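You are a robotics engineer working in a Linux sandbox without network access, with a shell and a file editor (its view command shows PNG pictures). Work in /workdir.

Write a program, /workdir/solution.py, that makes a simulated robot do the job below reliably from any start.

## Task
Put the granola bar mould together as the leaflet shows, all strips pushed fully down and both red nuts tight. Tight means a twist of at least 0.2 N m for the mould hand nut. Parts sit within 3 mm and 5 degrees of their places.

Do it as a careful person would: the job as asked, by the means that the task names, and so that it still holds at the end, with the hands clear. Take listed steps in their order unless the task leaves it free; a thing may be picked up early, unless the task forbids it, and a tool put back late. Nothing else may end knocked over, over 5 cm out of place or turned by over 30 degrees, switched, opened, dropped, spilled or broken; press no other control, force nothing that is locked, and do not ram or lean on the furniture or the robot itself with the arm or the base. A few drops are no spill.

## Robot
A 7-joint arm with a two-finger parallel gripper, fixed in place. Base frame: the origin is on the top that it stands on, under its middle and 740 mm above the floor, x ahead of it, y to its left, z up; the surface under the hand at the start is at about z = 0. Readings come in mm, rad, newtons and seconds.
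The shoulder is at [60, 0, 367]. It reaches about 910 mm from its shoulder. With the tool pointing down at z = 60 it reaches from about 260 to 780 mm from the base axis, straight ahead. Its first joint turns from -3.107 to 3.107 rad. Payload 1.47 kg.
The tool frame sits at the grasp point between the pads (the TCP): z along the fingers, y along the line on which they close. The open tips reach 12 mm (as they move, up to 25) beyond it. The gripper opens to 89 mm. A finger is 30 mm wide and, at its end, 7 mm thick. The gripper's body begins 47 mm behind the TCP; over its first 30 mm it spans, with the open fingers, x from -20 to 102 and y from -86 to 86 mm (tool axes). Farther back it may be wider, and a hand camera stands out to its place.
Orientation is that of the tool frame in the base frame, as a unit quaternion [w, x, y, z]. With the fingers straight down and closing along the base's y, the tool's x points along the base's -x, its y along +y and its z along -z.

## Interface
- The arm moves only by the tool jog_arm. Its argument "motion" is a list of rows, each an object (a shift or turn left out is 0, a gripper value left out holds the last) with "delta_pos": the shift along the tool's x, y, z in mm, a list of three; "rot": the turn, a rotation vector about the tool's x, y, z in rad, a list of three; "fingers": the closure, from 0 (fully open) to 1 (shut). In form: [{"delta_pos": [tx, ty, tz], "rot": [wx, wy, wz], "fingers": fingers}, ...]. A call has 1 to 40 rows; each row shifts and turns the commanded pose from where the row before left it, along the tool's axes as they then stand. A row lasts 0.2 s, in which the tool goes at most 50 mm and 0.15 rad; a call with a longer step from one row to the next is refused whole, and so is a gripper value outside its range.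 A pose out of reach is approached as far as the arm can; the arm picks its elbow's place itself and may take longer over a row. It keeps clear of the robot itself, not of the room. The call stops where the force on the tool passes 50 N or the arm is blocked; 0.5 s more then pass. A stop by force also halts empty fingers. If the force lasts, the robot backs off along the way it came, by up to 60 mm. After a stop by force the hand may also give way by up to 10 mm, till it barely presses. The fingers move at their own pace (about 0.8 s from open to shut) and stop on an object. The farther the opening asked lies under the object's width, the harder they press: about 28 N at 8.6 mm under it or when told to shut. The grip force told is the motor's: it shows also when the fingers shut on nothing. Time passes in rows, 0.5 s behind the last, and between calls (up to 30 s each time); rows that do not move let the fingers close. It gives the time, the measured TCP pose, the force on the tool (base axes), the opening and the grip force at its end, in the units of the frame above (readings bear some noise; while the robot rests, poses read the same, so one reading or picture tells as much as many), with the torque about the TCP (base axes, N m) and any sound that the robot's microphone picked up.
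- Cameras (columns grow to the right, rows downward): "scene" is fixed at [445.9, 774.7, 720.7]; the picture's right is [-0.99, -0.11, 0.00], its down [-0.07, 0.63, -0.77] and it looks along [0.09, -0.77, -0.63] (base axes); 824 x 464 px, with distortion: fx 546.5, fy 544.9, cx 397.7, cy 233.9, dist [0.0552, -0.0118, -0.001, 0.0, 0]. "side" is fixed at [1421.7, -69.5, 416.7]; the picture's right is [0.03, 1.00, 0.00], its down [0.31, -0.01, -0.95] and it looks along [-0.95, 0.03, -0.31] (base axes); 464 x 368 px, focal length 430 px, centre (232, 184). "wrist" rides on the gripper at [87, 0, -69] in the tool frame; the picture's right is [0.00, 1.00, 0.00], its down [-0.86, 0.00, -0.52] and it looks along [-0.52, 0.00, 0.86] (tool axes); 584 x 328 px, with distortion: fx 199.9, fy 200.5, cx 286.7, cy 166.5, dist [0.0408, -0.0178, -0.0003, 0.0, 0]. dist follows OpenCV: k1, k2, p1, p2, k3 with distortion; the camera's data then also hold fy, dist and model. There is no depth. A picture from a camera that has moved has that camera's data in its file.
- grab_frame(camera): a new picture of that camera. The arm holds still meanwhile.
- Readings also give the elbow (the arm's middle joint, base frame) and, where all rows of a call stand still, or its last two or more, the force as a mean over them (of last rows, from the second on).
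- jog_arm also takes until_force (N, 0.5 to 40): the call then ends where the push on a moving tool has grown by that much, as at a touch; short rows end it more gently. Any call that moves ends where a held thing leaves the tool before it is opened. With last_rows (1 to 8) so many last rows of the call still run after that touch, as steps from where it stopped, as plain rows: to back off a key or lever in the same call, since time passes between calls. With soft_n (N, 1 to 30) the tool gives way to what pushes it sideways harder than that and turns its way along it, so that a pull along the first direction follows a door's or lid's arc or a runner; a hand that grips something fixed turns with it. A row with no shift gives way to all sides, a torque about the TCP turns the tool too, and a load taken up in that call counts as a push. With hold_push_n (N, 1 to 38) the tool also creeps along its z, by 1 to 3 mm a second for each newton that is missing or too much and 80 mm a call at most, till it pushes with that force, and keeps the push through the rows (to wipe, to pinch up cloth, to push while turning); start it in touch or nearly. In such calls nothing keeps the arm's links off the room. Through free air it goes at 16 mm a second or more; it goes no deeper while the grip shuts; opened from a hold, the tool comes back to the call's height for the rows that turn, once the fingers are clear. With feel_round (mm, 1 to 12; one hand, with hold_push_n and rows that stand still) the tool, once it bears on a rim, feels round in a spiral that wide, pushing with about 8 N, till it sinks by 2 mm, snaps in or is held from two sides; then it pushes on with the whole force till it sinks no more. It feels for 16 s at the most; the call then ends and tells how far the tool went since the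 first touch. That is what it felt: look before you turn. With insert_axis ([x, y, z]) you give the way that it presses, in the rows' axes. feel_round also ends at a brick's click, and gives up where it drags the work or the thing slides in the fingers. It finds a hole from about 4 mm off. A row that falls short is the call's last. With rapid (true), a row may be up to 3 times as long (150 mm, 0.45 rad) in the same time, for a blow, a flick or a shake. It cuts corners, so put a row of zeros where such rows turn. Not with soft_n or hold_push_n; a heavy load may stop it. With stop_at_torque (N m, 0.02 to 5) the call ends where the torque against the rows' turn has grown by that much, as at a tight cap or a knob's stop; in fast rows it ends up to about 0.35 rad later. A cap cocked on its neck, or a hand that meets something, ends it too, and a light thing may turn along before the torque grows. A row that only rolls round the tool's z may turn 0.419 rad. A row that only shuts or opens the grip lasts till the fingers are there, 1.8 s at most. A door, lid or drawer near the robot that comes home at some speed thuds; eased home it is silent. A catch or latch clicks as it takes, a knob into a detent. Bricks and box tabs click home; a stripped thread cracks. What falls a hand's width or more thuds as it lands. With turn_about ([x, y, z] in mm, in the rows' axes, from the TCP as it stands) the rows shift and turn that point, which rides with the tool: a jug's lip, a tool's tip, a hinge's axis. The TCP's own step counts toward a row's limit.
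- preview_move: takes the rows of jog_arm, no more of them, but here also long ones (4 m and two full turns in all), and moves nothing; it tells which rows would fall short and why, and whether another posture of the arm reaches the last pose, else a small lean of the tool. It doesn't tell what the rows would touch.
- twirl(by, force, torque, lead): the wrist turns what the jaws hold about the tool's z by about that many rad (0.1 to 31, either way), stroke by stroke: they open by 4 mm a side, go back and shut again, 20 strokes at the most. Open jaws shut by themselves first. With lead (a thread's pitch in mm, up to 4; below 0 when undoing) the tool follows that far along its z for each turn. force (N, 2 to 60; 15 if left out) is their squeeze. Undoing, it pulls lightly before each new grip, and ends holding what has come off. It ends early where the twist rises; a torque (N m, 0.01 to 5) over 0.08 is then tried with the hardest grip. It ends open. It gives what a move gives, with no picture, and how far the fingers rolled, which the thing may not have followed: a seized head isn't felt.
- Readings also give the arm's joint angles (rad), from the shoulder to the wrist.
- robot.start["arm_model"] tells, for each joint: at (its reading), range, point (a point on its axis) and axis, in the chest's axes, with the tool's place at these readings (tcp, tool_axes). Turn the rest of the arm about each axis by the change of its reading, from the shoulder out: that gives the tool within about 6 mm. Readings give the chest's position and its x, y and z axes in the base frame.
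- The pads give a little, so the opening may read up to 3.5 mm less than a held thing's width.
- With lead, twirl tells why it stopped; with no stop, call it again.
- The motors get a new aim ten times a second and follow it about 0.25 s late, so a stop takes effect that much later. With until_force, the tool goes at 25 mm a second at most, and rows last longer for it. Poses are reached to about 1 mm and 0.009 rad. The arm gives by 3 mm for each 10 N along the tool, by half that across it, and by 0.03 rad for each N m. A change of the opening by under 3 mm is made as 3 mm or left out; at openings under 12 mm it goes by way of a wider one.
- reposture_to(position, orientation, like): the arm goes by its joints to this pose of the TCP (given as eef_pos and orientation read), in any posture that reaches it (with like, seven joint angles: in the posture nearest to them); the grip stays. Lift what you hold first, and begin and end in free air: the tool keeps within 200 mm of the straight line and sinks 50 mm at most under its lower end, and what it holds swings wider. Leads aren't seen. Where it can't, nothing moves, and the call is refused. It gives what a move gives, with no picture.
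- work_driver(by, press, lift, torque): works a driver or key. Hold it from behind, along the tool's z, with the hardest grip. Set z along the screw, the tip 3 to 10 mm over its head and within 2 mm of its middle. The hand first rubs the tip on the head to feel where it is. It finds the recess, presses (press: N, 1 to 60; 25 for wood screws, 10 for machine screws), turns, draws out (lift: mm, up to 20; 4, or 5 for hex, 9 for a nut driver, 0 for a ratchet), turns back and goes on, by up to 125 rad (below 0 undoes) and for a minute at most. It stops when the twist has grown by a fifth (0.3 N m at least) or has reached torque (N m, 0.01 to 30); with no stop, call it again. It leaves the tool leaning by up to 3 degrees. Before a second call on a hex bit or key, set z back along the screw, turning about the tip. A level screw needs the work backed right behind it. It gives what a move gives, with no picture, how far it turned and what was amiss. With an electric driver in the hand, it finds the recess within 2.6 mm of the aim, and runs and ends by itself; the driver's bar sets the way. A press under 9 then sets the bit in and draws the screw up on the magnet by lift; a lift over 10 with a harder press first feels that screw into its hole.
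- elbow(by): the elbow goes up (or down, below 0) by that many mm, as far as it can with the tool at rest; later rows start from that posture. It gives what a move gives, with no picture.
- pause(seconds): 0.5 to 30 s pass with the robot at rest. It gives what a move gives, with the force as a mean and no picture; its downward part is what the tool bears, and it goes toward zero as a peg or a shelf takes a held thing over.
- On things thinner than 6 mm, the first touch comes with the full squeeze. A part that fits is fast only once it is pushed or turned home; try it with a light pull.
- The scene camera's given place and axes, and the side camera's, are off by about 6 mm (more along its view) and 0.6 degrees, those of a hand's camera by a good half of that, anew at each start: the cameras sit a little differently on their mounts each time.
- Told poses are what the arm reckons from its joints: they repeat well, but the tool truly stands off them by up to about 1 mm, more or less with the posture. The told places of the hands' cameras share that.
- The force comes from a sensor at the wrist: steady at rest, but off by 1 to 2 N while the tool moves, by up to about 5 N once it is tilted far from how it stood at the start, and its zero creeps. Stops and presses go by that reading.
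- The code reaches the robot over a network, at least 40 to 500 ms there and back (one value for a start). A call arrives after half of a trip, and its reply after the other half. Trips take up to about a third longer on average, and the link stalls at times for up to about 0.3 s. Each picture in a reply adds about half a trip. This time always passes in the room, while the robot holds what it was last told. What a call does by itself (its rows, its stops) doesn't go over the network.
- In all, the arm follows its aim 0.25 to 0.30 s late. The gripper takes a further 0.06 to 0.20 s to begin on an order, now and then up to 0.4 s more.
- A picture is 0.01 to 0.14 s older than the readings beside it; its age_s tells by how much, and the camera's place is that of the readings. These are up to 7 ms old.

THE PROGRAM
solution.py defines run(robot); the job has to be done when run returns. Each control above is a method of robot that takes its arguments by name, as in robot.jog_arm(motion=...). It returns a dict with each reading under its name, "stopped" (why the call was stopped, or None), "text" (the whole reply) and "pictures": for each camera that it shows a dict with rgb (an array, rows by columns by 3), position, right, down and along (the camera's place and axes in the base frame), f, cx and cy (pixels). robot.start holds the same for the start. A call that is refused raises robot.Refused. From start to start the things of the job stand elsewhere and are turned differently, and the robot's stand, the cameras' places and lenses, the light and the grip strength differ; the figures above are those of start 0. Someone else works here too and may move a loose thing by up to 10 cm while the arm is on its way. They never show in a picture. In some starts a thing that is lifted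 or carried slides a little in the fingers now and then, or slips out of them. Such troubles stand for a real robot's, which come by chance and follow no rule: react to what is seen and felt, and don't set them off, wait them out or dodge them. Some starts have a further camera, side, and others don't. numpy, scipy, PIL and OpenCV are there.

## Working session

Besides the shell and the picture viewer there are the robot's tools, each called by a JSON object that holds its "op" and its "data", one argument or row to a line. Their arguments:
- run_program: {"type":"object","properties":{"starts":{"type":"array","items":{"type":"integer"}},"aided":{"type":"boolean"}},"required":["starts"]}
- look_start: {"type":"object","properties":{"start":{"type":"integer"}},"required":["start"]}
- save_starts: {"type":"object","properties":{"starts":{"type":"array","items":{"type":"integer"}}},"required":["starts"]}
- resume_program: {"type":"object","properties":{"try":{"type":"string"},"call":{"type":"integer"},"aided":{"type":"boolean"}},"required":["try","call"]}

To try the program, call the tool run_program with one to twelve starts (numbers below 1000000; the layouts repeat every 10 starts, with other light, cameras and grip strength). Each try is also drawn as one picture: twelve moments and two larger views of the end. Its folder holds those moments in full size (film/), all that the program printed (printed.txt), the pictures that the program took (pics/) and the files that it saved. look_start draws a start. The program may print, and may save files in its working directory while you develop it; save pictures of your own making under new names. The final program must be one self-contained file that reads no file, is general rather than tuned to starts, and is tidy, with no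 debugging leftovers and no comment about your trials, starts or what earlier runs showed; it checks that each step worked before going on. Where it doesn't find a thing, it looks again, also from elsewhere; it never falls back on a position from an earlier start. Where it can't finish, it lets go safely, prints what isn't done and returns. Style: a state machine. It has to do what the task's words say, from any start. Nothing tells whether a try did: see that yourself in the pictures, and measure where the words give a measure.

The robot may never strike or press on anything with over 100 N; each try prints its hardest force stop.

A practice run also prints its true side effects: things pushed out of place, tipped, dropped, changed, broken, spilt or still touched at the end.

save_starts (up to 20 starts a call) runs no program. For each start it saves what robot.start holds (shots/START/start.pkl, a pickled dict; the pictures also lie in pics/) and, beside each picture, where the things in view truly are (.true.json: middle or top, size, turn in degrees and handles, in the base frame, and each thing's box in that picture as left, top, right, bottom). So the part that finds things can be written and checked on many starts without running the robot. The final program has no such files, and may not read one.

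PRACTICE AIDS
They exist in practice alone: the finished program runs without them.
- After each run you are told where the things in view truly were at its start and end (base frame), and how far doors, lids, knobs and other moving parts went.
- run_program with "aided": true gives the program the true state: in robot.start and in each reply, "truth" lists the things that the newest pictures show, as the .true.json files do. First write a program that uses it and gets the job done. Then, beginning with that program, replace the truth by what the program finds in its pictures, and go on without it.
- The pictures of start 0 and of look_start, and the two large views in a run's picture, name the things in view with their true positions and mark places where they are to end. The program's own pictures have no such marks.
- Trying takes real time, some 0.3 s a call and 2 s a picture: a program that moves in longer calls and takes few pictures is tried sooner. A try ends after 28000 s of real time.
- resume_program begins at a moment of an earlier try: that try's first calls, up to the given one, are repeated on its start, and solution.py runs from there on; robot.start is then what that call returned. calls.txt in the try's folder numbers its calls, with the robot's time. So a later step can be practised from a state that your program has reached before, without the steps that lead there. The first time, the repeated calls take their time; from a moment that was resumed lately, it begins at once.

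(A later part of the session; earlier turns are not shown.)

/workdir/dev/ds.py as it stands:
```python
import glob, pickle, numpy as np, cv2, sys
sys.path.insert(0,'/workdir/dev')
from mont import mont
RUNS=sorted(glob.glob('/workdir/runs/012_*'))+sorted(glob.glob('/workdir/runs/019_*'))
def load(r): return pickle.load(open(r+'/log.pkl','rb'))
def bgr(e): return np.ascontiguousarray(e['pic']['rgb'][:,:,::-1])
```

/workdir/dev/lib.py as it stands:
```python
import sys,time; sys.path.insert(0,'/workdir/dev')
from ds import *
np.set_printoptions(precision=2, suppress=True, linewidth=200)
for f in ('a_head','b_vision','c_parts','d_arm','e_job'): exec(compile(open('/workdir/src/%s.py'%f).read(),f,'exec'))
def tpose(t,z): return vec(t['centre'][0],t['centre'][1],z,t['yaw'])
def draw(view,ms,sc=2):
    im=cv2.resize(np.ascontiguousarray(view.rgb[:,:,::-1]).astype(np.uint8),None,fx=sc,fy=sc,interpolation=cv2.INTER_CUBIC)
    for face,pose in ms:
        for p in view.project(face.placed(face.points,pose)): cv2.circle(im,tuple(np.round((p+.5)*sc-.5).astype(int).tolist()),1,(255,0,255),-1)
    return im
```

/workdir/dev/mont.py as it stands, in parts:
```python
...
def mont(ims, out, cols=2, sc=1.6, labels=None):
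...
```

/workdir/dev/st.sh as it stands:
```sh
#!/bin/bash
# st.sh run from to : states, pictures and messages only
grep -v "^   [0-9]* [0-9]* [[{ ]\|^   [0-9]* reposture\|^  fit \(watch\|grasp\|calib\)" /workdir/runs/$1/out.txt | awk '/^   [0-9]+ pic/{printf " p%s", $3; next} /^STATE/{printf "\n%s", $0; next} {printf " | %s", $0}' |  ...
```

{"op": "run_program", "data": {
  "starts": [40,44,48,51,52,53]
}}

```text
start 40: the program ran to its end; ended at 740 s after 420 calls; force stops 0; side effects: none; picture: runs/037_start40/film.png
truly, at the start (base frame, mm): end wall middle [779.0, -174.0, 19.0], turned 132.0 degrees; bar divider middle [756.0, -195.0, 19.0], turned 132.0 degrees; end wall middle [733.0, -216.0, 19.0], turned 132.0 degrees; bar divider middle [710.0, -236.0, 19.0], turned 132.0 degrees; bar divider middle [687.0, -257.0, 19.0], turned 132.0 degrees; bar divider middle [664.0, -278.0, 19.0], turned 132.0 degrees; long rail middle [641.0, -299.0, 22.0], turned 132.0 degrees; long rail middle [618.0, -319.0, 22.0], turned 132.0 degrees; long rail middle [595.0, -340.0, 22.0], turned 132.0 degrees; pressing plate middle [307.0, 192.0, 21.0], turned 140.0 degrees; clamp bar middle [225.0, 117.0, 20.0], turned 140.0 degrees; mould hand nut middle [404.0, 239.0, 14.0], turned 140.0 degrees; mould hand nut middle [335.0, 296.0, 14.0], turned 140.0 degrees; bar mould fittings tray middle [283.0, 186.0, 8.0], turned 140.0 degrees
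truly, at the end (base frame, mm): end wall middle [770.0, -125.0, 16.0], turned 134.0 degrees; bar divider middle [787.0, -167.0, 19.0], turned 134.0 degrees; end wall middle [766.0, -189.0, 19.0], turned 134.0 degrees; bar divider middle [743.0, -211.0, 19.0], turned 134.0 degrees; bar divider middle [721.0, -232.0, 19.0], turned 134.0 degrees; bar divider middle [698.0, -253.0, 19.0], turned 134.0 degrees; long rail middle [500.0, -37.0, 34.0], turned 135.0 degrees; long rail middle [426.0, -111.0, 34.0], turned 135.0 degrees; long rail middle [463.0, -74.0, 34.0], turned 135.0 degrees; pressing plate middle [307.0, 192.0, 21.0], turned 140.0 degrees; clamp bar middle [225.0, 117.0, 20.0], turned 140.0 degrees; mould hand nut middle [404.0, 239.0, 14.0], turned 140.0 degrees; mould hand nut middle [335.0, 296.0, 14.0], turned 140.0 degrees; bar mould parts tray middle [721.0, -232.0, 7.0], turned 134.0 degrees; bar mould slab middle [463.0, -74.0, 53.0], turned 135.0 degrees
FORCED DROP end wall [ 736.8 -146.   180.5]
end wall: slipped out of the fingers in CARRY
RETRIEVE: the fingers did not shut on the end wall
RETRIEVE: the fingers did not shut on the end wall
RETRIEVE: the fingers did not shut on the end wall
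RETRIEVE: the fingers did not shut on the end wall
RETRIEVE: the fingers did not shut on the end wall
RETRIEVE: the fingers did not shut on the end wall
RETRIEVE: the fingers did not shut on the end wall
RETRIEVE: the fingers did not shut on the end wall
RETRIEVE: the fingers did not shut on the end wall
RETRIEVE: the fingers did not shut on the end wall
RETRIEVE: the fingers did not shut on the end wall
not done: end wall, end wall, divider, divider, divider, divider, pressing plate, clamp bar, nut, nut

start 44: the program ran to its end; ended at 1141 s after 612 calls; force stops 0; side effects: none; picture: runs/037_start44/film.png
truly, at the start (base frame, mm): end wall middle [779.0, -160.0, 19.0], turned 137.0 degrees; bar divider middle [758.0, -183.0, 19.0], turned 137.0 degrees; end wall middle [736.0, -205.0, 19.0], turned 137.0 degrees; bar divider middle [715.0, -228.0, 19.0], turned 137.0 degrees; bar divider middle [694.0, -250.0, 19.0], turned 137.0 degrees; bar divider middle [673.0, -273.0, 19.0], turned 137.0 degrees; long rail middle [651.0, -296.0, 22.0], turned 137.0 degrees; long rail middle [630.0, -318.0, 22.0], turned 137.0 degrees; long rail middle [609.0, -341.0, 22.0], turned 137.0 degrees; pressing plate middle [303.0, 154.0, 21.0], turned 137.0 degrees; clamp bar middle [216.0, 85.0, 20.0], turned 137.0 degrees; mould hand nut middle [403.0, 195.0, 14.0], turned 137.0 degrees; mould hand nut middle [337.0, 257.0, 14.0], turned 137.0 degrees; bar mould slab middle [463.0, -74.0, 53.0], turned 135.0 degrees; bar mould fittings tray middle [278.0, 150.0, 8.0], turned 137.0 degrees
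truly, at the end (base frame, mm): end wall middle [520.0, -138.0, 37.0], turned -137.0 degrees; bar divider middle [428.0, -42.0, 37.0], turned -137.0 degrees; end wall middle [405.0, -17.0, 37.0], turned -137.0 degrees; bar divider middle [497.0, -113.0, 37.0], turned -137.0 degrees; bar divider middle [451.0, -65.0, 37.0], turned -137.0 degrees; bar divider middle [474.0, -89.0, 37.0], turned -137.0 degrees; long rail middle [425.0, -113.0, 34.0], turned 134.0 degrees; long rail middle [463.0, -78.0, 34.0], turned 134.0 degrees; long rail middle [501.0, -42.0, 34.0], turned 134.0 degrees; pressing plate middle [303.0, 154.0, 21.0], turned 137.0 degrees; clamp bar middle [216.0, 85.0, 20.0], turned 137.0 degrees; mould hand nut middle [403.0, 195.0, 14.0], turned 137.0 degrees; mould hand nut middle [337.0, 257.0, 14.0], turned 137.0 degrees; bar mould slab middle [462.0, -77.0, 53.0], turned 134.0 degrees; bar mould leaflet middle [303.0, -283.0, 133.0], turned 133.0 degrees; bar mould parts tray middle [694.0, -251.0, 7.0], turned 137.0 degrees
PLAN {1: 129.13110231131571, 4: 70.31548039812483, 5: 87.253205015703}
FORCED DROP long rail [ 630.2 -318.5  179.5]
long rail: slipped out of the fingers in CARRY
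FORCED DROP end wall [ 757.  -140.1  121.9]
end wall: slipped out of the fingers in CARRY
FORCED DROP divider [ 737.3 -163.2  151.2]
divider: slipped out of the fingers in CARRY
divider: slipped out of the fingers in LAY_FLAT
RETRIEVE: the fingers did not shut on the divider

start 48: the program ran to its end; ended at 1531 s after 891 calls; force stops 0; side effects: none; picture: runs/037_start48/film.png
truly, at the start (base frame, mm): end wall middle [767.0, -172.0, 19.0], turned 135.0 degrees; bar divider middle [745.0, -194.0, 19.0], turned 135.0 degrees; end wall middle [723.0, -216.0, 19.0], turned 135.0 degrees; bar divider middle [701.0, -238.0, 19.0], turned 135.0 degrees; bar divider middle [679.0, -259.0, 19.0], turned 135.0 degrees; bar divider middle [657.0, -281.0, 19.0], turned 135.0 degrees; long rail middle [635.0, -303.0, 22.0], turned 135.0 degrees; long rail middle [613.0, -325.0, 22.0], turned 135.0 degrees; long rail middle [591.0, -347.0, 22.0], turned 135.0 degrees; pressing plate middle [305.0, 199.0, 21.0], turned 140.0 degrees; clamp bar middle [222.0, 125.0, 20.0], turned 140.0 degrees; mould hand nut middle [403.0, 244.0, 14.0], turned 140.0 degrees; mould hand nut middle [334.0, 303.0, 14.0], turned 140.0 degrees; bar mould fittings tray middle [281.0, 193.0, 8.0], turned 140.0 degrees; bar mould slab middle [463.0, -74.0, 53.0], turned 135.0 degrees
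truly, at the end (base frame, mm): end wall middle [522.0, -133.0, 37.0], turned -135.0 degrees; bar divider middle [474.0, -86.0, 37.0], turned -135.0 degrees; end wall middle [403.0, -15.0, 37.0], turned -135.0 degrees; bar divider middle [451.0, -63.0, 37.0], turned -135.0 degrees; bar divider middle [427.0, -39.0, 37.0], turned 45.0 degrees; bar divider middle [498.0, -109.0, 37.0], turned -135.0 degrees; long rail middle [500.0, -37.0, 34.0], turned 135.0 degrees; long rail middle [426.0, -111.0, 34.0], turned 135.0 degrees; long rail middle [463.0, -74.0, 34.0], turned 135.0 degrees; pressing plate middle [305.0, 199.0, 21.0], turned 140.0 degrees; clamp bar middle [222.0, 125.0, 20.0], turned 140.0 degrees; mould hand nut middle [403.0, 244.0, 14.0], turned 140.0 degrees; mould hand nut middle [334.0, 303.0, 14.0], turned 140.0 degrees; bar mould slab middle [463.0, -74.0, 53.0], turned 135.0 degrees; bar mould leaflet middle [264.0, -249.0, 133.0], turned 133.0 degrees; bar mould parts tray middle [705.0, -237.0, 7.0], turned 133.0 degrees
FORCED DROP long rail [ 613.8 -324.5  151.9]
long rail: slipped out of the fingers in CARRY
FORCED DROP end wall [ 703.9 -197.4  151.7]
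end wall: slipped out of the fingers in CARRY
RETRIEVE: the fingers did not shut on the end wall
RETRIEVE: the fingers did not shut on the end wall
RETRIEVE: the fingers did not shut on the end wall
RETRIEVE: the fingers did not shut on the end wall
RETRIEVE: the fingers did not shut on the end wall
RETRIEVE: the fingers did not shut on the end wall
RETRIEVE: the fingers did not shut on the end wall
RETRIEVE: the fingers did not shut on the end wall
FORCED DROP divider [ 669.4 -204.4  179.6]
divider: slipped out of the fingers in CARRY

start 51: the program ran to its end; ended at 1341 s after 648 calls; force stops 0; side effects: none; picture: runs/037_start51/film.png
truly, at the start (base frame, mm): end wall middle [796.0, -198.0, 19.0], turned 130.0 degrees; bar divider middle [772.0, -218.0, 19.0], turned 130.0 degrees; end wall middle [748.0, -238.0, 19.0], turned 130.0 degrees; bar divider middle [724.0, -257.0, 19.0], turned 130.0 degrees; bar divider middle [700.0, -277.0, 19.0], turned 130.0 degrees; bar divider middle [676.0, -297.0, 19.0], turned 130.0 degrees; long rail middle [652.0, -317.0, 22.0], turned 130.0 degrees; long rail middle [628.0, -336.0, 22.0], turned 130.0 degrees; long rail middle [604.0, -356.0, 22.0], turned 130.0 degrees; pressing plate middle [301.0, 189.0, 21.0], turned 138.0 degrees; clamp bar middle [216.0, 118.0, 20.0], turned 138.0 degrees; mould hand nut middle [400.0, 231.0, 14.0], turned 138.0 degrees; mould hand nut middle [334.0, 292.0, 14.0], turned 138.0 degrees; bar mould fittings tray middle [277.0, 184.0, 8.0], turned 138.0 degrees
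truly, at the end (base frame, mm): end wall middle [371.0, 3.0, 37.0], turned -121.0 degrees; bar divider middle [526.0, 8.0, 3.0], turned 146.0 degrees; end wall middle [510.0, -90.0, 42.0], turned -121.0 degrees; bar divider middle [741.0, -252.0, 16.0], turned 122.0 degrees; bar divider middle [427.0, -34.0, 39.0], turned -121.0 degrees; bar divider middle [399.0, -16.0, 38.0], turned -121.0 degrees; long rail middle [413.0, -88.0, 37.0], turned 146.0 degrees; long rail middle [468.0, 1.0, 34.0], turned 146.0 degrees; long rail middle [441.0, -43.0, 37.0], turned 146.0 degrees; pressing plate middle [301.0, 189.0, 21.0], turned 138.0 degrees; clamp bar middle [216.0, 118.0, 20.0], turned 138.0 degrees; mould hand nut middle [400.0, 231.0, 14.0], turned 138.0 degrees; mould hand nut middle [334.0, 292.0, 14.0], turned 138.0 degrees; bar mould slab middle [438.0, -41.0, 53.0], turned 146.0 degrees; bar mould fittings tray middle [277.0, 184.0, 8.0], turned 138.0 degrees; bar mould leaflet middle [294.0, -279.0, 133.0], turned 134.0 degrees
FORCED DROP divider [ 707.3 -236.6  151.5]
divider: slipped out of the fingers in CARRY
RETRIEVE: the fingers did not shut on the divider
RETRIEVE: the fingers did not shut on the divider
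RETRIEVE: the fingers did not shut on the divider
divider: slipped out of the fingers in LAY_FLAT
RETRIEVE: the fingers find no room beside the divider
RETRIEVE: the arm fell short of its aim (out of reach)
INSPECT: the arm fell short of its aim (out of reach)
RETRIEVE: the fingers find no room beside the divider
RETRIEVE: the fingers find no room beside the divider
RETRIEVE: the arm fell short of its aim (out of reach)
INSPECT: the arm fell short of its aim (out of reach)
not done: divider, divider, pressing plate, clamp bar, nut, nut

start 52: the program ran to its end; ended at 1331 s after 632 calls; force stops 0; side effects: none; picture: runs/037_start52/film.png
truly, at the start (base frame, mm): end wall middle [769.0, -154.0, 19.0], turned 140.0 degrees; bar divider middle [749.0, -178.0, 19.0], turned 140.0 degrees; end wall middle [729.0, -201.0, 19.0], turned 140.0 degrees; bar divider middle [708.0, -225.0, 19.0], turned 140.0 degrees; bar divider middle [688.0, -249.0, 19.0], turned 140.0 degrees; bar divider middle [668.0, -272.0, 19.0], turned 140.0 degrees; long rail middle [648.0, -296.0, 22.0], turned 140.0 degrees; long rail middle [628.0, -319.0, 22.0], turned 140.0 degrees; long rail middle [608.0, -343.0, 22.0], turned 140.0 degrees; pressing plate middle [306.0, 165.0, 21.0], turned 123.0 degrees; clamp bar middle [205.0, 118.0, 20.0], turned 123.0 degrees; mould hand nut middle [412.0, 181.0, 14.0], turned 123.0 degrees; mould hand nut middle [363.0, 257.0, 14.0], turned 123.0 degrees; bar mould fittings tray middle [281.0, 167.0, 8.0], turned 123.0 degrees; bar mould slab middle [463.0, -74.0, 53.0], turned 135.0 degrees
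truly, at the end (base frame, mm): end wall middle [523.0, -133.0, 37.0], turned -135.0 degrees; bar divider middle [499.0, -108.0, 37.0], turned -135.0 degrees; end wall middle [404.0, -14.0, 37.0], turned -135.0 degrees; bar divider middle [475.0, -85.0, 37.0], turned -135.0 degrees; bar divider middle [428.0, -39.0, 37.0], turned -135.0 degrees; bar divider middle [452.0, -62.0, 37.0], turned -135.0 degrees; long rail middle [427.0, -111.0, 34.0], turned 135.0 degrees; long rail middle [500.0, -37.0, 34.0], turned 135.0 degrees; long rail middle [464.0, -74.0, 34.0], turned 135.0 degrees; pressing plate middle [306.0, 165.0, 21.0], turned 123.0 degrees; clamp bar middle [205.0, 118.0, 20.0], turned 123.0 degrees; mould hand nut middle [412.0, 181.0, 14.0], turned 123.0 degrees; mould hand nut middle [363.0, 257.0, 14.0], turned 123.0 degrees; bar mould slab middle [463.0, -74.0, 53.0], turned 135.0 degrees; bar mould leaflet middle [289.0, -258.0, 133.0], turned 134.0 degrees; bar mould parts tray middle [686.0, -251.0, 7.0], turned 140.0 degrees
PLAN {1: 89.93384069118859, 4: 51.652859484225665, 7: 49.8529656788051}
FORCED DROP long rail [ 608.6 -343.3  150.2]
long rail: slipped out of the fingers in CARRY
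FORCED DROP end wall [ 746.5 -136.5  122.1]
end wall: slipped out of the fingers in CARRY
RETRIEVE: the fingers did not shut on the end wall
INSPECT: the end wall is no longer where it was seen
FORCED DROP divider [ 687.4 -211.3   92.3]
divider: slipped out of the fingers in CARRY

start 53: the program ran to its end; ended at 857 s after 458 calls; force stops 0; side effects: none; picture: runs/037_start53/film.png
truly, at the start (base frame, mm): end wall middle [797.0, -187.0, 19.0], turned 133.0 degrees; bar divider middle [774.0, -208.0, 19.0], turned 133.0 degrees; end wall middle [751.0, -229.0, 19.0], turned 133.0 degrees; bar divider middle [729.0, -250.0, 19.0], turned 133.0 degrees; bar divider middle [706.0, -271.0, 19.0], turned 133.0 degrees; bar divider middle [683.0, -293.0, 19.0], turned 133.0 degrees; long rail middle [660.0, -314.0, 22.0], turned 133.0 degrees; long rail middle [638.0, -335.0, 22.0], turned 133.0 degrees; long rail middle [615.0, -356.0, 22.0], turned 133.0 degrees; pressing plate middle [295.0, 159.0, 21.0], turned 134.0 degrees; clamp bar middle [205.0, 94.0, 20.0], turned 134.0 degrees; mould hand nut middle [396.0, 195.0, 14.0], turned 134.0 degrees; mould hand nut middle [334.0, 259.0, 14.0], turned 134.0 degrees; bar mould slab middle [463.0, -74.0, 53.0], turned 135.0 degrees; bar mould leaflet middle [306.0, -295.0, 133.0], turned 130.0 degrees; bar mould fittings tray middle [270.0, 156.0, 8.0], turned 134.0 degrees
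truly, at the end (base frame, mm): end wall middle [403.0, -14.0, 37.0], turned -135.0 degrees; bar divider middle [811.0, -186.0, 19.0], turned 131.0 degrees; end wall middle [779.0, -215.0, 17.0], turned 130.0 degrees; bar divider middle [766.0, -229.0, 19.0], turned 131.0 degrees; bar divider middle [741.0, -247.0, 19.0], turned 131.0 degrees; bar divider middle [718.0, -267.0, 19.0], turned 131.0 degrees; long rail middle [462.0, -74.0, 34.0], turned 135.0 degrees; long rail middle [499.0, -37.0, 34.0], turned 135.0 degrees; long rail middle [426.0, -110.0, 34.0], turned 135.0 degrees; pressing plate middle [295.0, 159.0, 21.0], turned 134.0 degrees; clamp bar middle [205.0, 94.0, 20.0], turned 134.0 degrees; mould hand nut middle [396.0, 195.0, 14.0], turned 134.0 degrees; mould hand nut middle [334.0, 259.0, 14.0], turned 134.0 degrees; bar mould parts tray middle [741.0, -247.0, 7.0], turned 131.0 degrees; bar mould slab middle [463.0, -74.0, 53.0], turned 135.0 degrees
FORCED DROP end wall [ 731.  -208.8  151.4]
end wall: slipped out of the fingers in CARRY
RETRIEVE: the fingers did not shut on the end wall
RETRIEVE: the fingers did not shut on the end wall
RETRIEVE: the fingers did not shut on the end wall
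RETRIEVE: the fingers did not shut on the end wall
RETRIEVE: the fingers did not shut on the end wall
RETRIEVE: the fingers did not shut on the end wall
RETRIEVE: the fingers did not shut on the end wall
RETRIEVE: the fingers did not shut on the end wall
RETRIEVE: the fingers did not shut on the end wall
RETRIEVE: the fingers did not shut on the end wall
RETRIEVE: the fingers did not shut on the end wall
not done: end wall, divider, divider, divider, divider, pressing plate, clamp bar, nut, nut
```

```bash
cd /workdir; for s in 40 53; do dev/st.sh 037_start$s | grep -n -A7 "FORCED DROP end" | cut -c1-200; awk '/STATE RETRIEVE end wall/{c=1} c&&c<26{print; c++}' runs/037_start$s/out.txt | head -24 | cut -c1-125; done
```

```text
29:29: CARRY end wall call 153 | FORCED DROP end wall [ 736.8 -146. 180.5] | end wall: slipped out of the fingers in CARRY
30-30: SEEK end wall call 158 p27
31-31: INSPECT end wall call 162 [ 749.28 -153.96 12.8 135. ] p28 p29 p30 p31 | box [ 749.23 -153.69 17.87] [-45.77 7.66 -10.93 0.38] [0.24, 0.24, 0.22, 0.19]
32-32: RETRIEVE end wall call 177 | RETRIEVE: the fingers did not shut on the end wall
33-33: INSPECT end wall call 185 [ 749.23 -153.69 32.87 -45.77] p32 p33 p34 p35 | box [ 752.34 -151.48 17.44] [-45. 7.79 -11.4 0.35] [0.23, 0.22, 0.19, 0.15]
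34-34: RETRIEVE end wall call 201 | RETRIEVE: the fingers did not shut on the end wall
35-35: INSPECT end wall call 208 [ 752.34 -151.48 32.44 -45. ] p36 p37 p38 p39 | box [ 753.69 -148.93 16.89] [-45.36 7.12 -10.16 0.46] [0.19, 0.22, 0.2, 0.16]
36-36: RETRIEVE end wall call 225 | RETRIEVE: the fingers did not shut on the end wall
STATE RETRIEVE end wall call 177 
   178 1  [659.9, -183.1, 185.3] F [-0.3, -0.1, 0.4] Tz 0.02 w 42.8 t 314.6 J [  0  31 -16 107  -5  26  36]  
   179 3  [738.8, -142.4, 185.4] F [-0.1, -0.2, -0.1] Tz 0.01 w 42.8 t 316.0 J [-5 49 -9 70  3 55 34]  
   180 5  [738.7, -143.1, 89.4] F [-0.4, -0.1, 0.1] Tz 0.02 w 42.8 t 317.7 J [-6 58 -8 71  4 46 34]  
   181 38 {'until_force': 4} [738.4, -143.2, 34.0] F [-1.1, -0.6, 1.2] Tz 0.0 w 42.8 t 326.2 J [-6 65 -8 68  4 42 34] stopped
   182 1  [738.2, -143.0, 35.0] F [-0.9, -0.4, 0.0] Tz 0.01 w 42.8 t 327.1 J [-6 65 -8 68  4 42 34]  
   183 1  [738.7, -143.3, 36.3] F [-1.1, -0.2, 2.8] Tz -0.1 w 35.2 t 332.8 J [-6 65 -8 68  4 42 34]  
   184 5  [738.7, -143.3, 42.2] F [-0.8, -0.8, -0.2] Tz -0.04 w 35.2 t 334.5 J [-6 64 -8 68  4 43 34]  
   185 1  [738.7, -143.3, 42.1] F [-0.5, -0.1, 0.0] Tz 0.01 w 43.2 t 335.8 J [-6 64 -8 68  4 43 34]  
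RETRIEVE: the fingers did not shut on the end wall
STATE INSPECT end wall call 185 [ 749.23 -153.69   32.87  -45.77]
   186 5  [738.7, -142.6, 180.3] F [-0.3, -0.3, 0.2] Tz 0.01 w 43.2 t 337.6 J [-5 50 -9 70  3 55 34]  
   187 1  [738.7, -142.7, 180.1] F [-0.2, -0.4, 0.1] Tz 0.01 w 88.8 t 339.1 J [-5 50 -9 70  3 55 34]  
   188 4  [719.8, -122.5, 180.2] F [-0.7, -0.1, -0.4] Tz 0.03 w 88.8 t 340.6 J [  6  40 -16  93  -5  33  43]  
   189 3  [719.8, -122.7, 149.9] F [-0.5, 0.0, 0.3] Tz 0.02 w 88.8 t 341.9 J [  5  43 -16  93  -4  30  44]  
   190 pic 32
   191 2  [719.4, -122.6, 179.3] F [-0.8, -0.2, 0.3] Tz 0.05 w 88.8 t 343.3 J [  6  40 -16  93  -5  33  43]  
   192 4  [756.0, -87.3, 180.0] F [-0.6, 0.1, 0.2] Tz 0.03 w 88.8 t 344.8 J [  7  46 -16  83  -4  38  46]  
   193 3  [755.4, -88.0, 150.0] F [-0.4, 0.0, 0.4] Tz 0.02 w 88.8 t 346.1 J [  7  48 -16  83  -4  35  47]  
   194 pic 33
   195 1  [756.2, -88.2, 180.6] F [-0.2, -0.2, 0.1] Tz 0.03 w 88.8 t 347.4 J [  7  46 -16  83  -4  38  46]  
   196 5  [683.4, -157.1, 180.7] F [-0.5, -0.3, 0.2] Tz 0.04 w 88.8 t 349.1 J [  3  34 -17 102  -4  29  40]  
   197 3  [684.0, -158.5, 150.3] F [-0.5, -0.1, 0.2] Tz 0.03 w 88.8 t 350.4 J [  3  38 -17 102  -4  25  40]  
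   198 pic 34
35:35: CARRY end wall call 183 | FORCED DROP end wall [ 731. -208.8 151.4] | end wall: slipped out of the fingers in CARRY
36-36: SEEK end wall call 187 p31
37-37: INSPECT end wall call 191 [ 751.31 -242.81 13.7 133.03] p32 p33 p34 p35 | box [ 751.13 -243.32 18.98] [-46.56 -0.03 8.55 0.54] [0.27, 0.27, 0.24, 0.19]
38-38: RETRIEVE end wall call 206 | RETRIEVE: the fingers did not shut on the end wall
39-39: INSPECT end wall call 223 [ 751.13 -243.32 33.98 -46.56] p36 p37 p38 p39 | box [ 750.41 -243.49 19.87] [-46.94 1.53 -13.42 0.89] [0.23, 0.2, 0.14, 0.11]
40-40: RETRIEVE end wall call 239 | RETRIEVE: the fingers did not shut on the end wall
41-41: INSPECT end wall call 246 [ 750.41 -243.49 34.87 -46.94] p40 p41 p42 p43 | box [ 753.56 -241. 19.02] [-48.47 1.58 -12.6 0.67] [0.26, 0.25, 0.16, 0.13]
42-42: RETRIEVE end wall call 263 | RETRIEVE: the fingers did not shut on the end wall
STATE RETRIEVE end wall call 206 
   207 1  [660.4, -269.3, 184.6] F [-0.6, 0.0, -0.4] Tz 0.01 w 42.8 t 393.3 J [ -7  36 -18 100   3  27  24]  
   208 3  [739.6, -230.7, 183.9] F [-0.5, 0.3, -0.2] Tz 0.0 w 42.8 t 394.8 J [ -8  52 -14  68   6  51  27]  
   209 5  [739.4, -230.7, 92.7] F [-0.2, 0.1, -0.3] Tz 0.0 w 42.8 t 396.5 J [ -9  61 -13  68   7  42  27]  
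   210 37 {'until_force': 4} [739.7, -231.3, 60.6] F [-0.3, 0.1, 0.6] Tz 0.01 w 42.8 t 402.0 J [-10  65 -12  66   7  40  28] 
   211 1  [739.6, -231.5, 62.5] F [0.0, 0.4, 0.1] Tz -0.02 w 42.8 t 403.0 J [-10  64 -12  66   7  40  28]  
   212 3  [739.5, -230.8, 93.0] F [-0.7, 0.3, -0.4] Tz 0.01 w 42.8 t 404.4 J [ -9  61 -13  68   7  42  27]  
   213 1  [742.1, -227.6, 93.4] F [-0.1, 0.1, -0.3] Tz 0.0 w 42.8 t 405.3 J [ -9  60 -13  68   7  41  28]  
   214 3  [741.8, -227.7, 93.0] F [-0.2, 0.1, -0.3] Tz 0.0 w 42.8 t 406.8 J [ -9  60 -13  68   7  41  28]  
   215 37 {'until_force': 4} [742.7, -228.2, 60.8] F [-0.6, 0.5, 0.6] Tz -0.01 w 43.2 t 412.4 J [ -9  65 -12  66   7  39  28]
   216 1  [742.7, -228.0, 62.1] F [-0.1, 0.3, 0.0] Tz 0.0 w 42.8 t 413.3 J [ -9  65 -12  66   7  39  28]  
   217 3  [742.1, -228.2, 92.7] F [-0.2, 0.3, 0.0] Tz -0.02 w 42.8 t 414.7 J [ -9  61 -13  68   7  41  28]  
   218 1  [736.0, -233.1, 92.7] F [-0.2, 0.3, -0.1] Tz 0.0 w 42.8 t 415.7 J [ -9  59 -13  70   7  40  27]  
   219 3  [736.2, -233.2, 92.8] F [-0.2, 0.5, -0.1] Tz 0.0 w 42.8 t 417.1 J [ -9  59 -13  70   7  40  27]  
   220 37 {'until_force': 4} [736.6, -234.0, 35.5] F [-0.2, 0.4, -0.1] Tz -0.01 w 42.8 t 425.3 J [-10  67 -12  67   7  36  28
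   221 1  [736.6, -234.3, 36.0] F [-1.2, 0.1, 2.0] Tz -0.02 w 34.9 t 431.1 J [-10  67 -12  67   7  36  28]  
   222 5  [736.6, -234.0, 42.9] F [-0.2, 0.4, -0.8] Tz -0.01 w 34.9 t 432.9 J [-10  66 -12  67   7  37  28]  
   223 1  [736.5, -234.1, 42.8] F [-0.3, 0.4, -0.5] Tz -0.01 w 43.2 t 434.2 J [-10  66 -12  67   7  37  28]  
RETRIEVE: the fingers did not shut on the end wall
STATE INSPECT end wall call 223 [ 751.13 -243.32   33.98  -46.56]
   224 5  [736.0, -234.1, 179.3] F [-0.3, 0.4, -0.6] Tz -0.01 w 43.2 t 436.0 J [ -9  51 -14  70   6  49  27]  
   225 1  [736.4, -234.3, 179.5] F [-0.2, 0.4, -0.2] Tz -0.02 w 88.9 t 437.6 J [ -9  51 -14  70   6  49  27]  
   226 3  [722.0, -212.6, 179.4] F [-0.4, 0.2, -0.5] Tz 0.0 w 88.9 t 438.9 J [ -2  44 -18  87   2  33  32]  
   227 3  [722.1, -212.7, 149.1] F [-0.5, 0.5, -0.6] Tz -0.01 w 88.9 t 440.3 J [ -2  47 -17  87   3  30  32]  
```

```bash
cd /workdir/dev; python3 - <<'EOF'
from lib import *
import glob
ims=[];lab=[]
for r,idx in (('037_start40',(28,32)),('037_start53',(32,36))):
    L=load('/workdir/runs/'+r)
    for i in idx: ims.append(bgr(L[i])[20:260,140:440]); lab.append('%s %d'%(r[-2:],i))
mont(ims,'/workdir/v/a.png',2,2.2,lab)
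EOF
```

```text
(no output)
```

View /workdir/v/a.png

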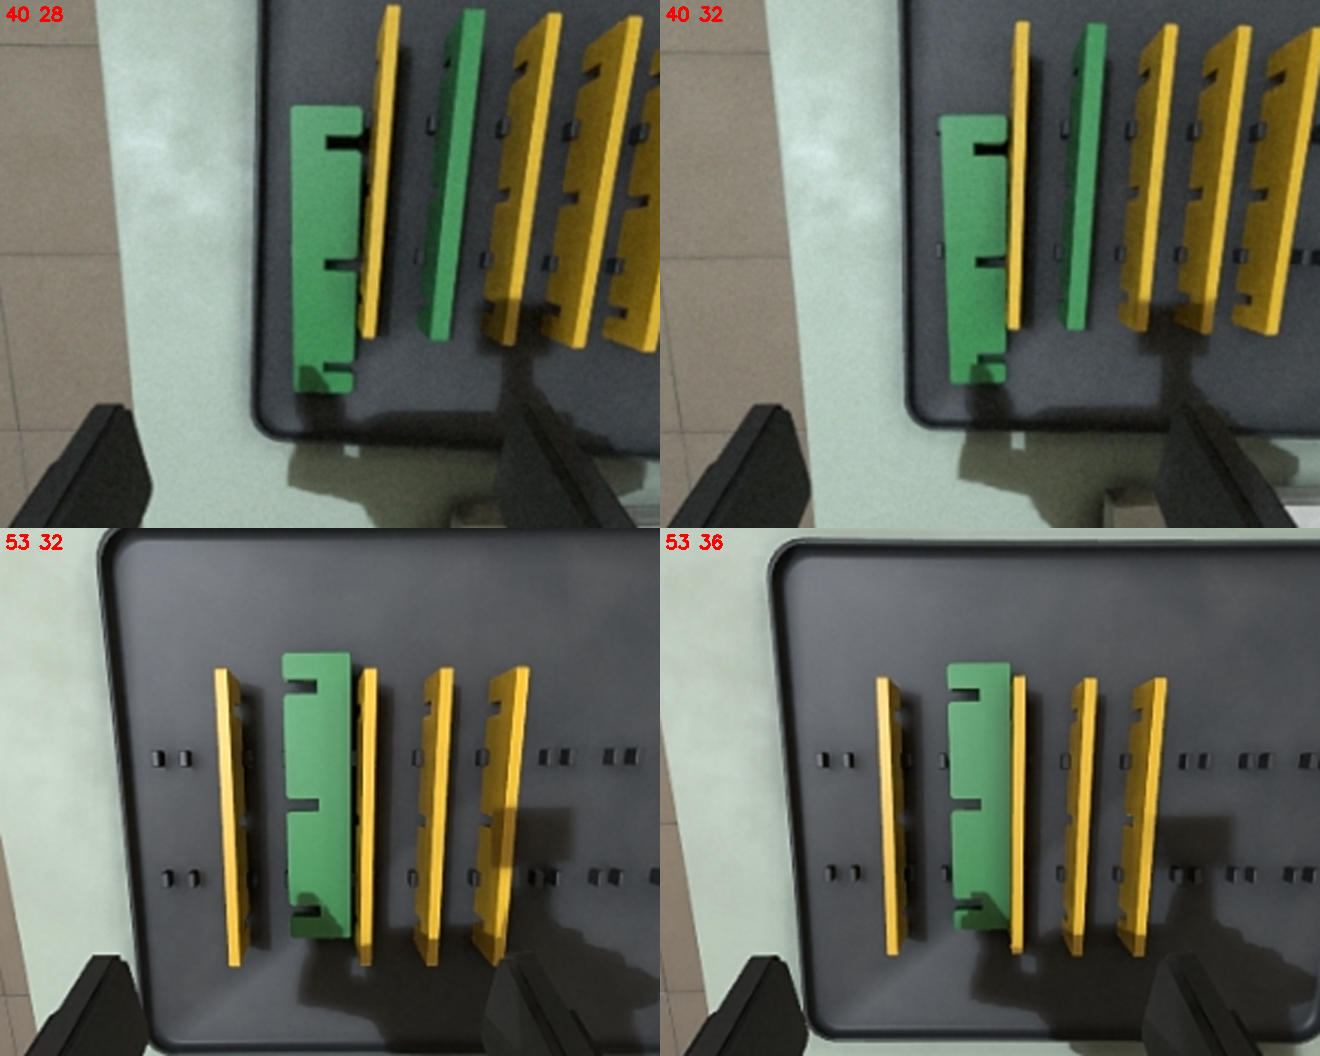

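```bash
cd /workdir; dev/st.sh 037_start51 | sed -n '58,200p' | cut -c1-190; awk '/slipped out of the fingers in LAY_FLAT/{c=1} c&&c<75{print; c++}' runs/037_start51/out.txt | grep -v " pic " | cut -c1-120
```

```text
58: SEEK divider call 301 p46
59: INSPECT divider call 305 [ 757.5 -242.12 13.3 121.61] p47 p48 p49 p50 | box [ 756.56 -242.14 14.87] [-58.49 2.78 13.75 0.82] [0.36, 0.29, 0.33, 0.26]
60: RETRIEVE divider call 320 | RETRIEVE: the fingers did not shut on the divider
61: INSPECT divider call 348 [ 756.56 -242.14 29.87 -58.49] p51 p52 p53 p54 | box [ 756.7 -242.03 15.21] [-58.59 2.52 13.07 0.58] [0.33, 0.31, 0.3, 0.24]
62: RETRIEVE divider call 364 | RETRIEVE: the fingers did not shut on the divider
63: INSPECT divider call 391 [ 756.7 -242.03 30.21 -58.59] p55 p56 p57 p58 | box [ 755.5 -242.64 11.15] [-58.66 5.13 -20.36 1.66] [0.27, 0.28, 0.25, 0.21]
64: RETRIEVE divider call 408 | RETRIEVE: the fingers did not shut on the divider
65: INSPECT divider call 415 [ 755.5 -242.64 26.15 -58.66] p59 p60 p61 p62 | box [ 749.49 -239.19 33.7 ] [-60.66 -4.64 39.49 1.88] [0.27, 0.26, 0.25, 0.23]
66: RETRIEVE divider call 431 
67: LAY_FLAT divider call 438 | divider: slipped out of the fingers in LAY_FLAT
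68: SEEK divider call 442 p63
69: INSPECT divider call 447 [524.69 -0.43 13.3 135.97] p64 p65 p66 p67 p68 | box [524.52 -1.17 3.64] [-44.16 0.19 -11.73 0.32] [0.15, 0.16, 0.15, 0.11]
70: RETRIEVE divider call 458 | RETRIEVE: the fingers find no room beside the divider
71: INSPECT divider call 484 [524.52 -1.17 18.64 -44.16] p69 p70 p71 p72 p73 | box [524.53 -1.38 4.01] [-43.97 -1.13 -8.01 0.28] [0.18, 0.18, 0.16, 0.12]
72: RETRIEVE divider call 502 | RETRIEVE: the arm fell short of its aim (out of reach)
73: INSPECT divider call 519 [524.53 -1.38 19.01 -43.97] | INSPECT: the arm fell short of its aim (out of reach)
74: SEEK divider call 520 p74
75: INSPECT divider call 525 [525.76 7.72 13.3 145.41] p75 p76 p77 p78 p79 p80 p81 | box [526.29 7.94 7.23] [-34.05 -0.34 -13.79 0.58] [0.12, 0.12, 0.12, 0.1]
76: RETRIEVE divider call 541 | RETRIEVE: the fingers find no room beside the divider
77: INSPECT divider call 567 [526.29 7.94 22.23 -34.05] p82 p83 p84 p85 p86 | box [526.44 7.68 6.16] [-34.57 0.37 -12.52 0.48] [0.12, 0.13, 0.12, 0.11]
78: RETRIEVE divider call 585 | RETRIEVE: the fingers find no room beside the divider
79: INSPECT divider call 611 [526.44 7.68 21.16 -34.57] p87 p88 p89 p90 p91 | box [526.24 7.42 6.1 ] [-34.66 0.22 -9.17 0.57] [0.12, 0.14, 0.12, 0.11]
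80: RETRIEVE divider call 628 | RETRIEVE: the arm fell short of its aim (out of reach)
81: INSPECT divider call 645 [526.24 7.42 21.1 -34.66] | INSPECT: the arm fell short of its aim (out of reach)
82: FINISH divider call 646 | not done: divider, divider, pressing plate, clamp bar, nut, nut
divider: slipped out of the fingers in LAY_FLAT
STATE SEEK divider call 442 
   443 5  [542.5, 22.3, 180.0] F [-0.1, -0.2, 0.7] Tz -0.04 w 0.0 t 953.0 J [ 25  30 -19 103  -6  69  55]  
   444 1  [542.9, 22.2, 179.8] F [0.3, -0.1, 1.0] Tz -0.05 w 88.9 t 955.2 J [ 25  30 -19 103  -6  69  55]  
   445 4  [542.7, 22.2, 279.8] F [-0.2, -0.1, 1.0] Tz -0.02 w 88.9 t 957.1 J [ 26  22 -19  97  -8  82  54]  
   446 14  [493.2, 20.0, 338.9] F [0.6, 0.2, 1.1] Tz -0.04 w 88.9 t 960.9 J [ 30 -23 -26 142 -16  40  12]  
STATE INSPECT divider call 447 [524.69  -0.43  13.3  135.97]
   448 1  [493.2, 20.0, 338.9] F [0.5, 0.2, 1.2] Tz -0.04 w 88.9 t 963.1 J [ 30 -23 -26 142 -16  40  13]  
   449 10  [454.4, -82.8, 190.5] F [0.1, 0.0, 1.4] Tz -0.02 w 88.9 t 966.1 J [ 42   1 -54 141   1  38 -58]  
  fit watch_slab [462.97 -74.19  21.33 135.05] [0.95 0.1  0.87 0.61] 
   451 16  [494.2, 29.1, 190.0] F [0.5, 0.1, 1.1] Tz -0.05 w 88.9 t 971.1 J [ 44   2 -37 144 -35  26  82]  
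   453 4  [528.4, 65.8, 189.5] F [0.2, 0.3, 0.9] Tz -0.05 w 88.9 t 973.7 J [ 49  10 -38 137 -24  26  78]  
   455 5  [459.3, -6.8, 190.2] F [0.2, 0.6, 0.8] Tz -0.05 w 88.9 t 976.4 J [ 45  -6 -44 151 -46  26  85]  
   457 4  [435.5, -32.0, 239.6] F [0.5, 0.2, 1.1] Tz -0.06 w 88.9 t 979.0 J [ 40 -23 -41 154 -49  39  81]  
  box [524.52  -1.17   3.64] [-44.16   0.19 -11.73   0.32] [0.15, 0.16, 0.15, 0.11]
STATE RETRIEVE divider call 458 
   459 1  [435.5, -32.0, 239.4] F [0.5, 0.4, 0.9] Tz -0.07 w 42.3 t 981.7 J [ 40 -23 -41 154 -49  39  81]  
   460 3  [523.7, -1.3, 239.3] F [0.3, 0.2, 1.2] Tz -0.02 w 42.3 t 984.0 J [ 54  10 -56 126  10  50  37]  
   461 7  [524.5, -0.7, 74.9] F [0.1, 0.0, 1.2] Tz -0.02 w 42.3 t 987.1 J [ 38  34 -35 127  39  31  17]  
   462 36 {'until_force': 4} [525.4, -2.4, 58.2] F [1.2, -0.9, 1.2] Tz 0.02 w 42.3 t 990.8 J [ 37  37 -34 126  42  29  1
   463 1  [525.1, -1.4, 60.0] F [2.0, -2.0, 1.3] Tz 0.07 w 42.3 t 992.0 J [ 37  36 -34 126  42  29  14]  
   464 2  [524.4, -1.5, 75.9] F [1.1, 0.2, 1.2] Tz -0.03 w 42.3 t 993.4 J [ 39  34 -36 127  39  31  16]  
   465 1  [526.6, 2.7, 75.7] F [0.2, 0.0, 0.9] Tz -0.02 w 42.3 t 994.6 J [ 38  34 -36 126  40  31  16]  
   466 3  [526.5, 2.6, 75.6] F [0.2, 0.0, 1.1] Tz -0.02 w 42.3 t 996.2 J [ 38  34 -36 126  40  31  16]  
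   467 37 {'until_force': 4} [527.6, 2.2, 63.4] F [2.3, -1.1, 1.5] Tz 0.06 w 42.3 t 999.4 J [ 37  36 -34 126  41  30  15
   468 1  [527.0, 2.4, 64.8] F [2.5, -1.8, 1.3] Tz 0.07 w 42.3 t 1000.6 J [ 37  36 -34 126  41  30  15]  
   469 1  [526.0, 3.2, 74.6] F [0.4, 0.4, 0.8] Tz -0.03 w 42.3 t 1001.9 J [ 38  34 -35 126  40  31  16]  
   470 1  [521.4, -3.3, 75.8] F [0.9, 0.6, 2.5] Tz -0.02 w 42.3 t 1003.1 J [ 38  33 -35 128  40  30  15]  
   471 3  [521.2, -3.2, 75.7] F [1.5, 0.6, 3.3] Tz -0.01 w 42.0 t 1004.7 J [ 38  33 -36 128  40  30  15]  
   472 37 {'until_force': 4} [521.1, -3.2, 75.9] F [0.8, 0.4, 1.9] Tz -0.02 w 42.0 t 1006.4 J [ 38  33 -36 128  40  30  
   473 1  [520.6, -3.0, 76.7] F [0.2, 0.2, 1.0] Tz -0.02 w 42.3 t 1007.6 J [ 38  33 -36 128  40  30  15]  
   474 1  [521.2, -3.0, 75.9] F [0.3, 0.4, 3.3] Tz -0.04 w 42.3 t 1008.8 J [ 38  33 -35 128  40  30  15]  
   475 2  [479.4, 42.0, 75.1] F [0.3, 0.2, 1.0] Tz -0.03 w 42.3 t 1010.3 J [ 46  28 -36 136  39  26  21]  
   476 3  [479.3, 41.9, 75.1] F [0.3, 0.1, 0.9] Tz -0.02 w 42.3 t 1011.9 J [ 46  28 -35 136  40  26  21]  
   477 36 {'until_force': 4} [480.0, 41.8, 46.4] F [3.1, -0.1, 0.5] Tz 0.03 w 42.0 t 1017.1 J [ 41  33 -30 134  45  23  
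   478 1  [479.6, 41.8, 48.4] F [3.3, -0.5, 0.2] Tz 0.03 w 42.0 t 1018.3 J [ 41  32 -30 135  45  23  17]  
   479 3  [478.7, 42.2, 75.5] F [0.4, 0.2, 0.8] Tz -0.02 w 42.3 t 1019.9 J [ 45  28 -35 136  39  26  21]  
   480 4  [567.9, -45.0, 75.8] F [0.8, 0.6, 1.0] Tz -0.02 w 42.3 t 1021.6 J [ 29  39 -34 116  37  36  14]  
   481 3  [568.1, -44.8, 76.1] F [0.5, 0.1, 1.0] Tz -0.02 w 42.3 t 1023.2 J [ 29  39 -34 117  37  35  14]  
   482 37 {'until_force': 4} [567.7, -44.7, 45.6] F [0.4, -0.1, 1.6] Tz -0.03 w 42.3 t 1028.7 J [ 27  43 -31 115  40  33
   483 1  [568.0, -44.6, 47.1] F [0.6, 0.1, 1.0] Tz -0.03 w 42.3 t 1029.9 J [ 27  43 -31 115  40  33  12]  
   484 3  [567.4, -45.3, 75.6] F [0.4, 0.4, 0.6] Tz -0.02 w 42.3 t 1031.4 J [ 29  39 -34 117  37  35  14]  
RETRIEVE: the fingers find no room beside the divider
STATE INSPECT divider call 484 [524.52  -1.17  18.64 -44.16]
   485 4  [567.7, -45.1, 179.5] F [0.6, 0.1, 1.0] Tz -0.02 w 42.3 t 1034.0 J [ 36  26 -43 118  24  46  22]  
   486 1  [567.4, -45.1, 179.3] F [0.5, 0.3, 1.0] Tz -0.01 w 88.5 t 1035.8 J [ 36  26 -43 118  24  46  22]  
   487 14  [454.2, -82.8, 189.4] F [0.5, 0.1, 0.6] Tz -0.02 w 88.5 t 1039.6 J [ 27   1 -39 142   1  38 -58]  
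  fit watch_slab [463.18 -74.19  21.25 135.06] [1.   0.1  0.89 0.61] 
   489 16  [493.8, 27.9, 178.8] F [0.8, 0.2, 0.7] Tz -0.05 w 88.5 t 1044.5 J [ 35   4 -29 145 -37  23  85]  
   490 3  [494.4, 28.2, 159.6] F [0.7, 0.2, 0.9] Tz -0.05 w 88.5 t 1046.0 J [ 40   8 -34 144 -35  20  84]  
   492 1  [495.0, 28.2, 180.9] F [0.7, 0.3, 0.8] Tz -0.06 w 88.5 t 1048.7 J [ 41   4 -34 144 -35  24  83]  
   493 4  [529.8, 64.5, 180.4] F [0.7, 0.4, 0.6] Tz -0.08 w 88.5 t 1050.5 J [ 41  11 -30 136 -26  26  80]  
   494 3  [529.1, 64.5, 160.3] F [0.6, 0.3, 1.0] Tz -0.04 w 88.5 t 1052.1 J [ 41  14 -30 137 -27  22  81]  
   496 1  [528.3, 64.2, 180.1] F [0.9, 0.7, 0.5] Tz -0.1 w 88.5 t 1054.0 J [ 41  11 -30 136 -27  26  80]  
   497 5  [459.7, -7.2, 180.3] F [0.7, 0.3, 0.6] Tz -0.06 w 88.5 t 1056.0 J [ 37  -4 -36 152 -45  23  85]  
   498 3  [459.2, -7.5, 160.0] F [0.7, 0.1, 1.0] Tz -0.05 w 88.5 t 1057.6 J [ 36   1 -37 152 -47  18  87]  
   500 1  [459.5, -7.1, 180.2] F [0.8, 0.2, 0.9] Tz -0.07 w 88.5 t 1059.5 J [ 36  -4 -36 152 -45  23  85]  
   501 4  [435.3, -32.2, 209.7] F [0.8, 0.3, 0.9] Tz -0.07 w 88.5 t 1061.2 J [ 36 -16 -39 155 -49  31  83]  
  box [524.53  -1.38   4.01] [-43.97  -1.13  -8.01   0.28] [0.18, 0.18, 0.16, 0.12]
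STATE RETRIEVE divider call 502 
   503 1  [435.4, -32.1, 209.6] F [1.0, 0.3, 0.9] Tz -0.08 w 42.7 t 1063.6 J [ 36 -16 -39 155 -49  31  83]  
   504 3  [525.7, -0.7, 210.4] F [1.0, -0.2, 1.0] Tz -0.02 w 42.7 t 1065.2 J [ 44  12 -45 127  12  45  35]  
   505 6  [524.4, -1.1, 73.6] F [1.0, 0.2, 1.0] Tz -0.03 w 42.7 t 1067.5 J [ 32  32 -29 127  33  28  20]  
```

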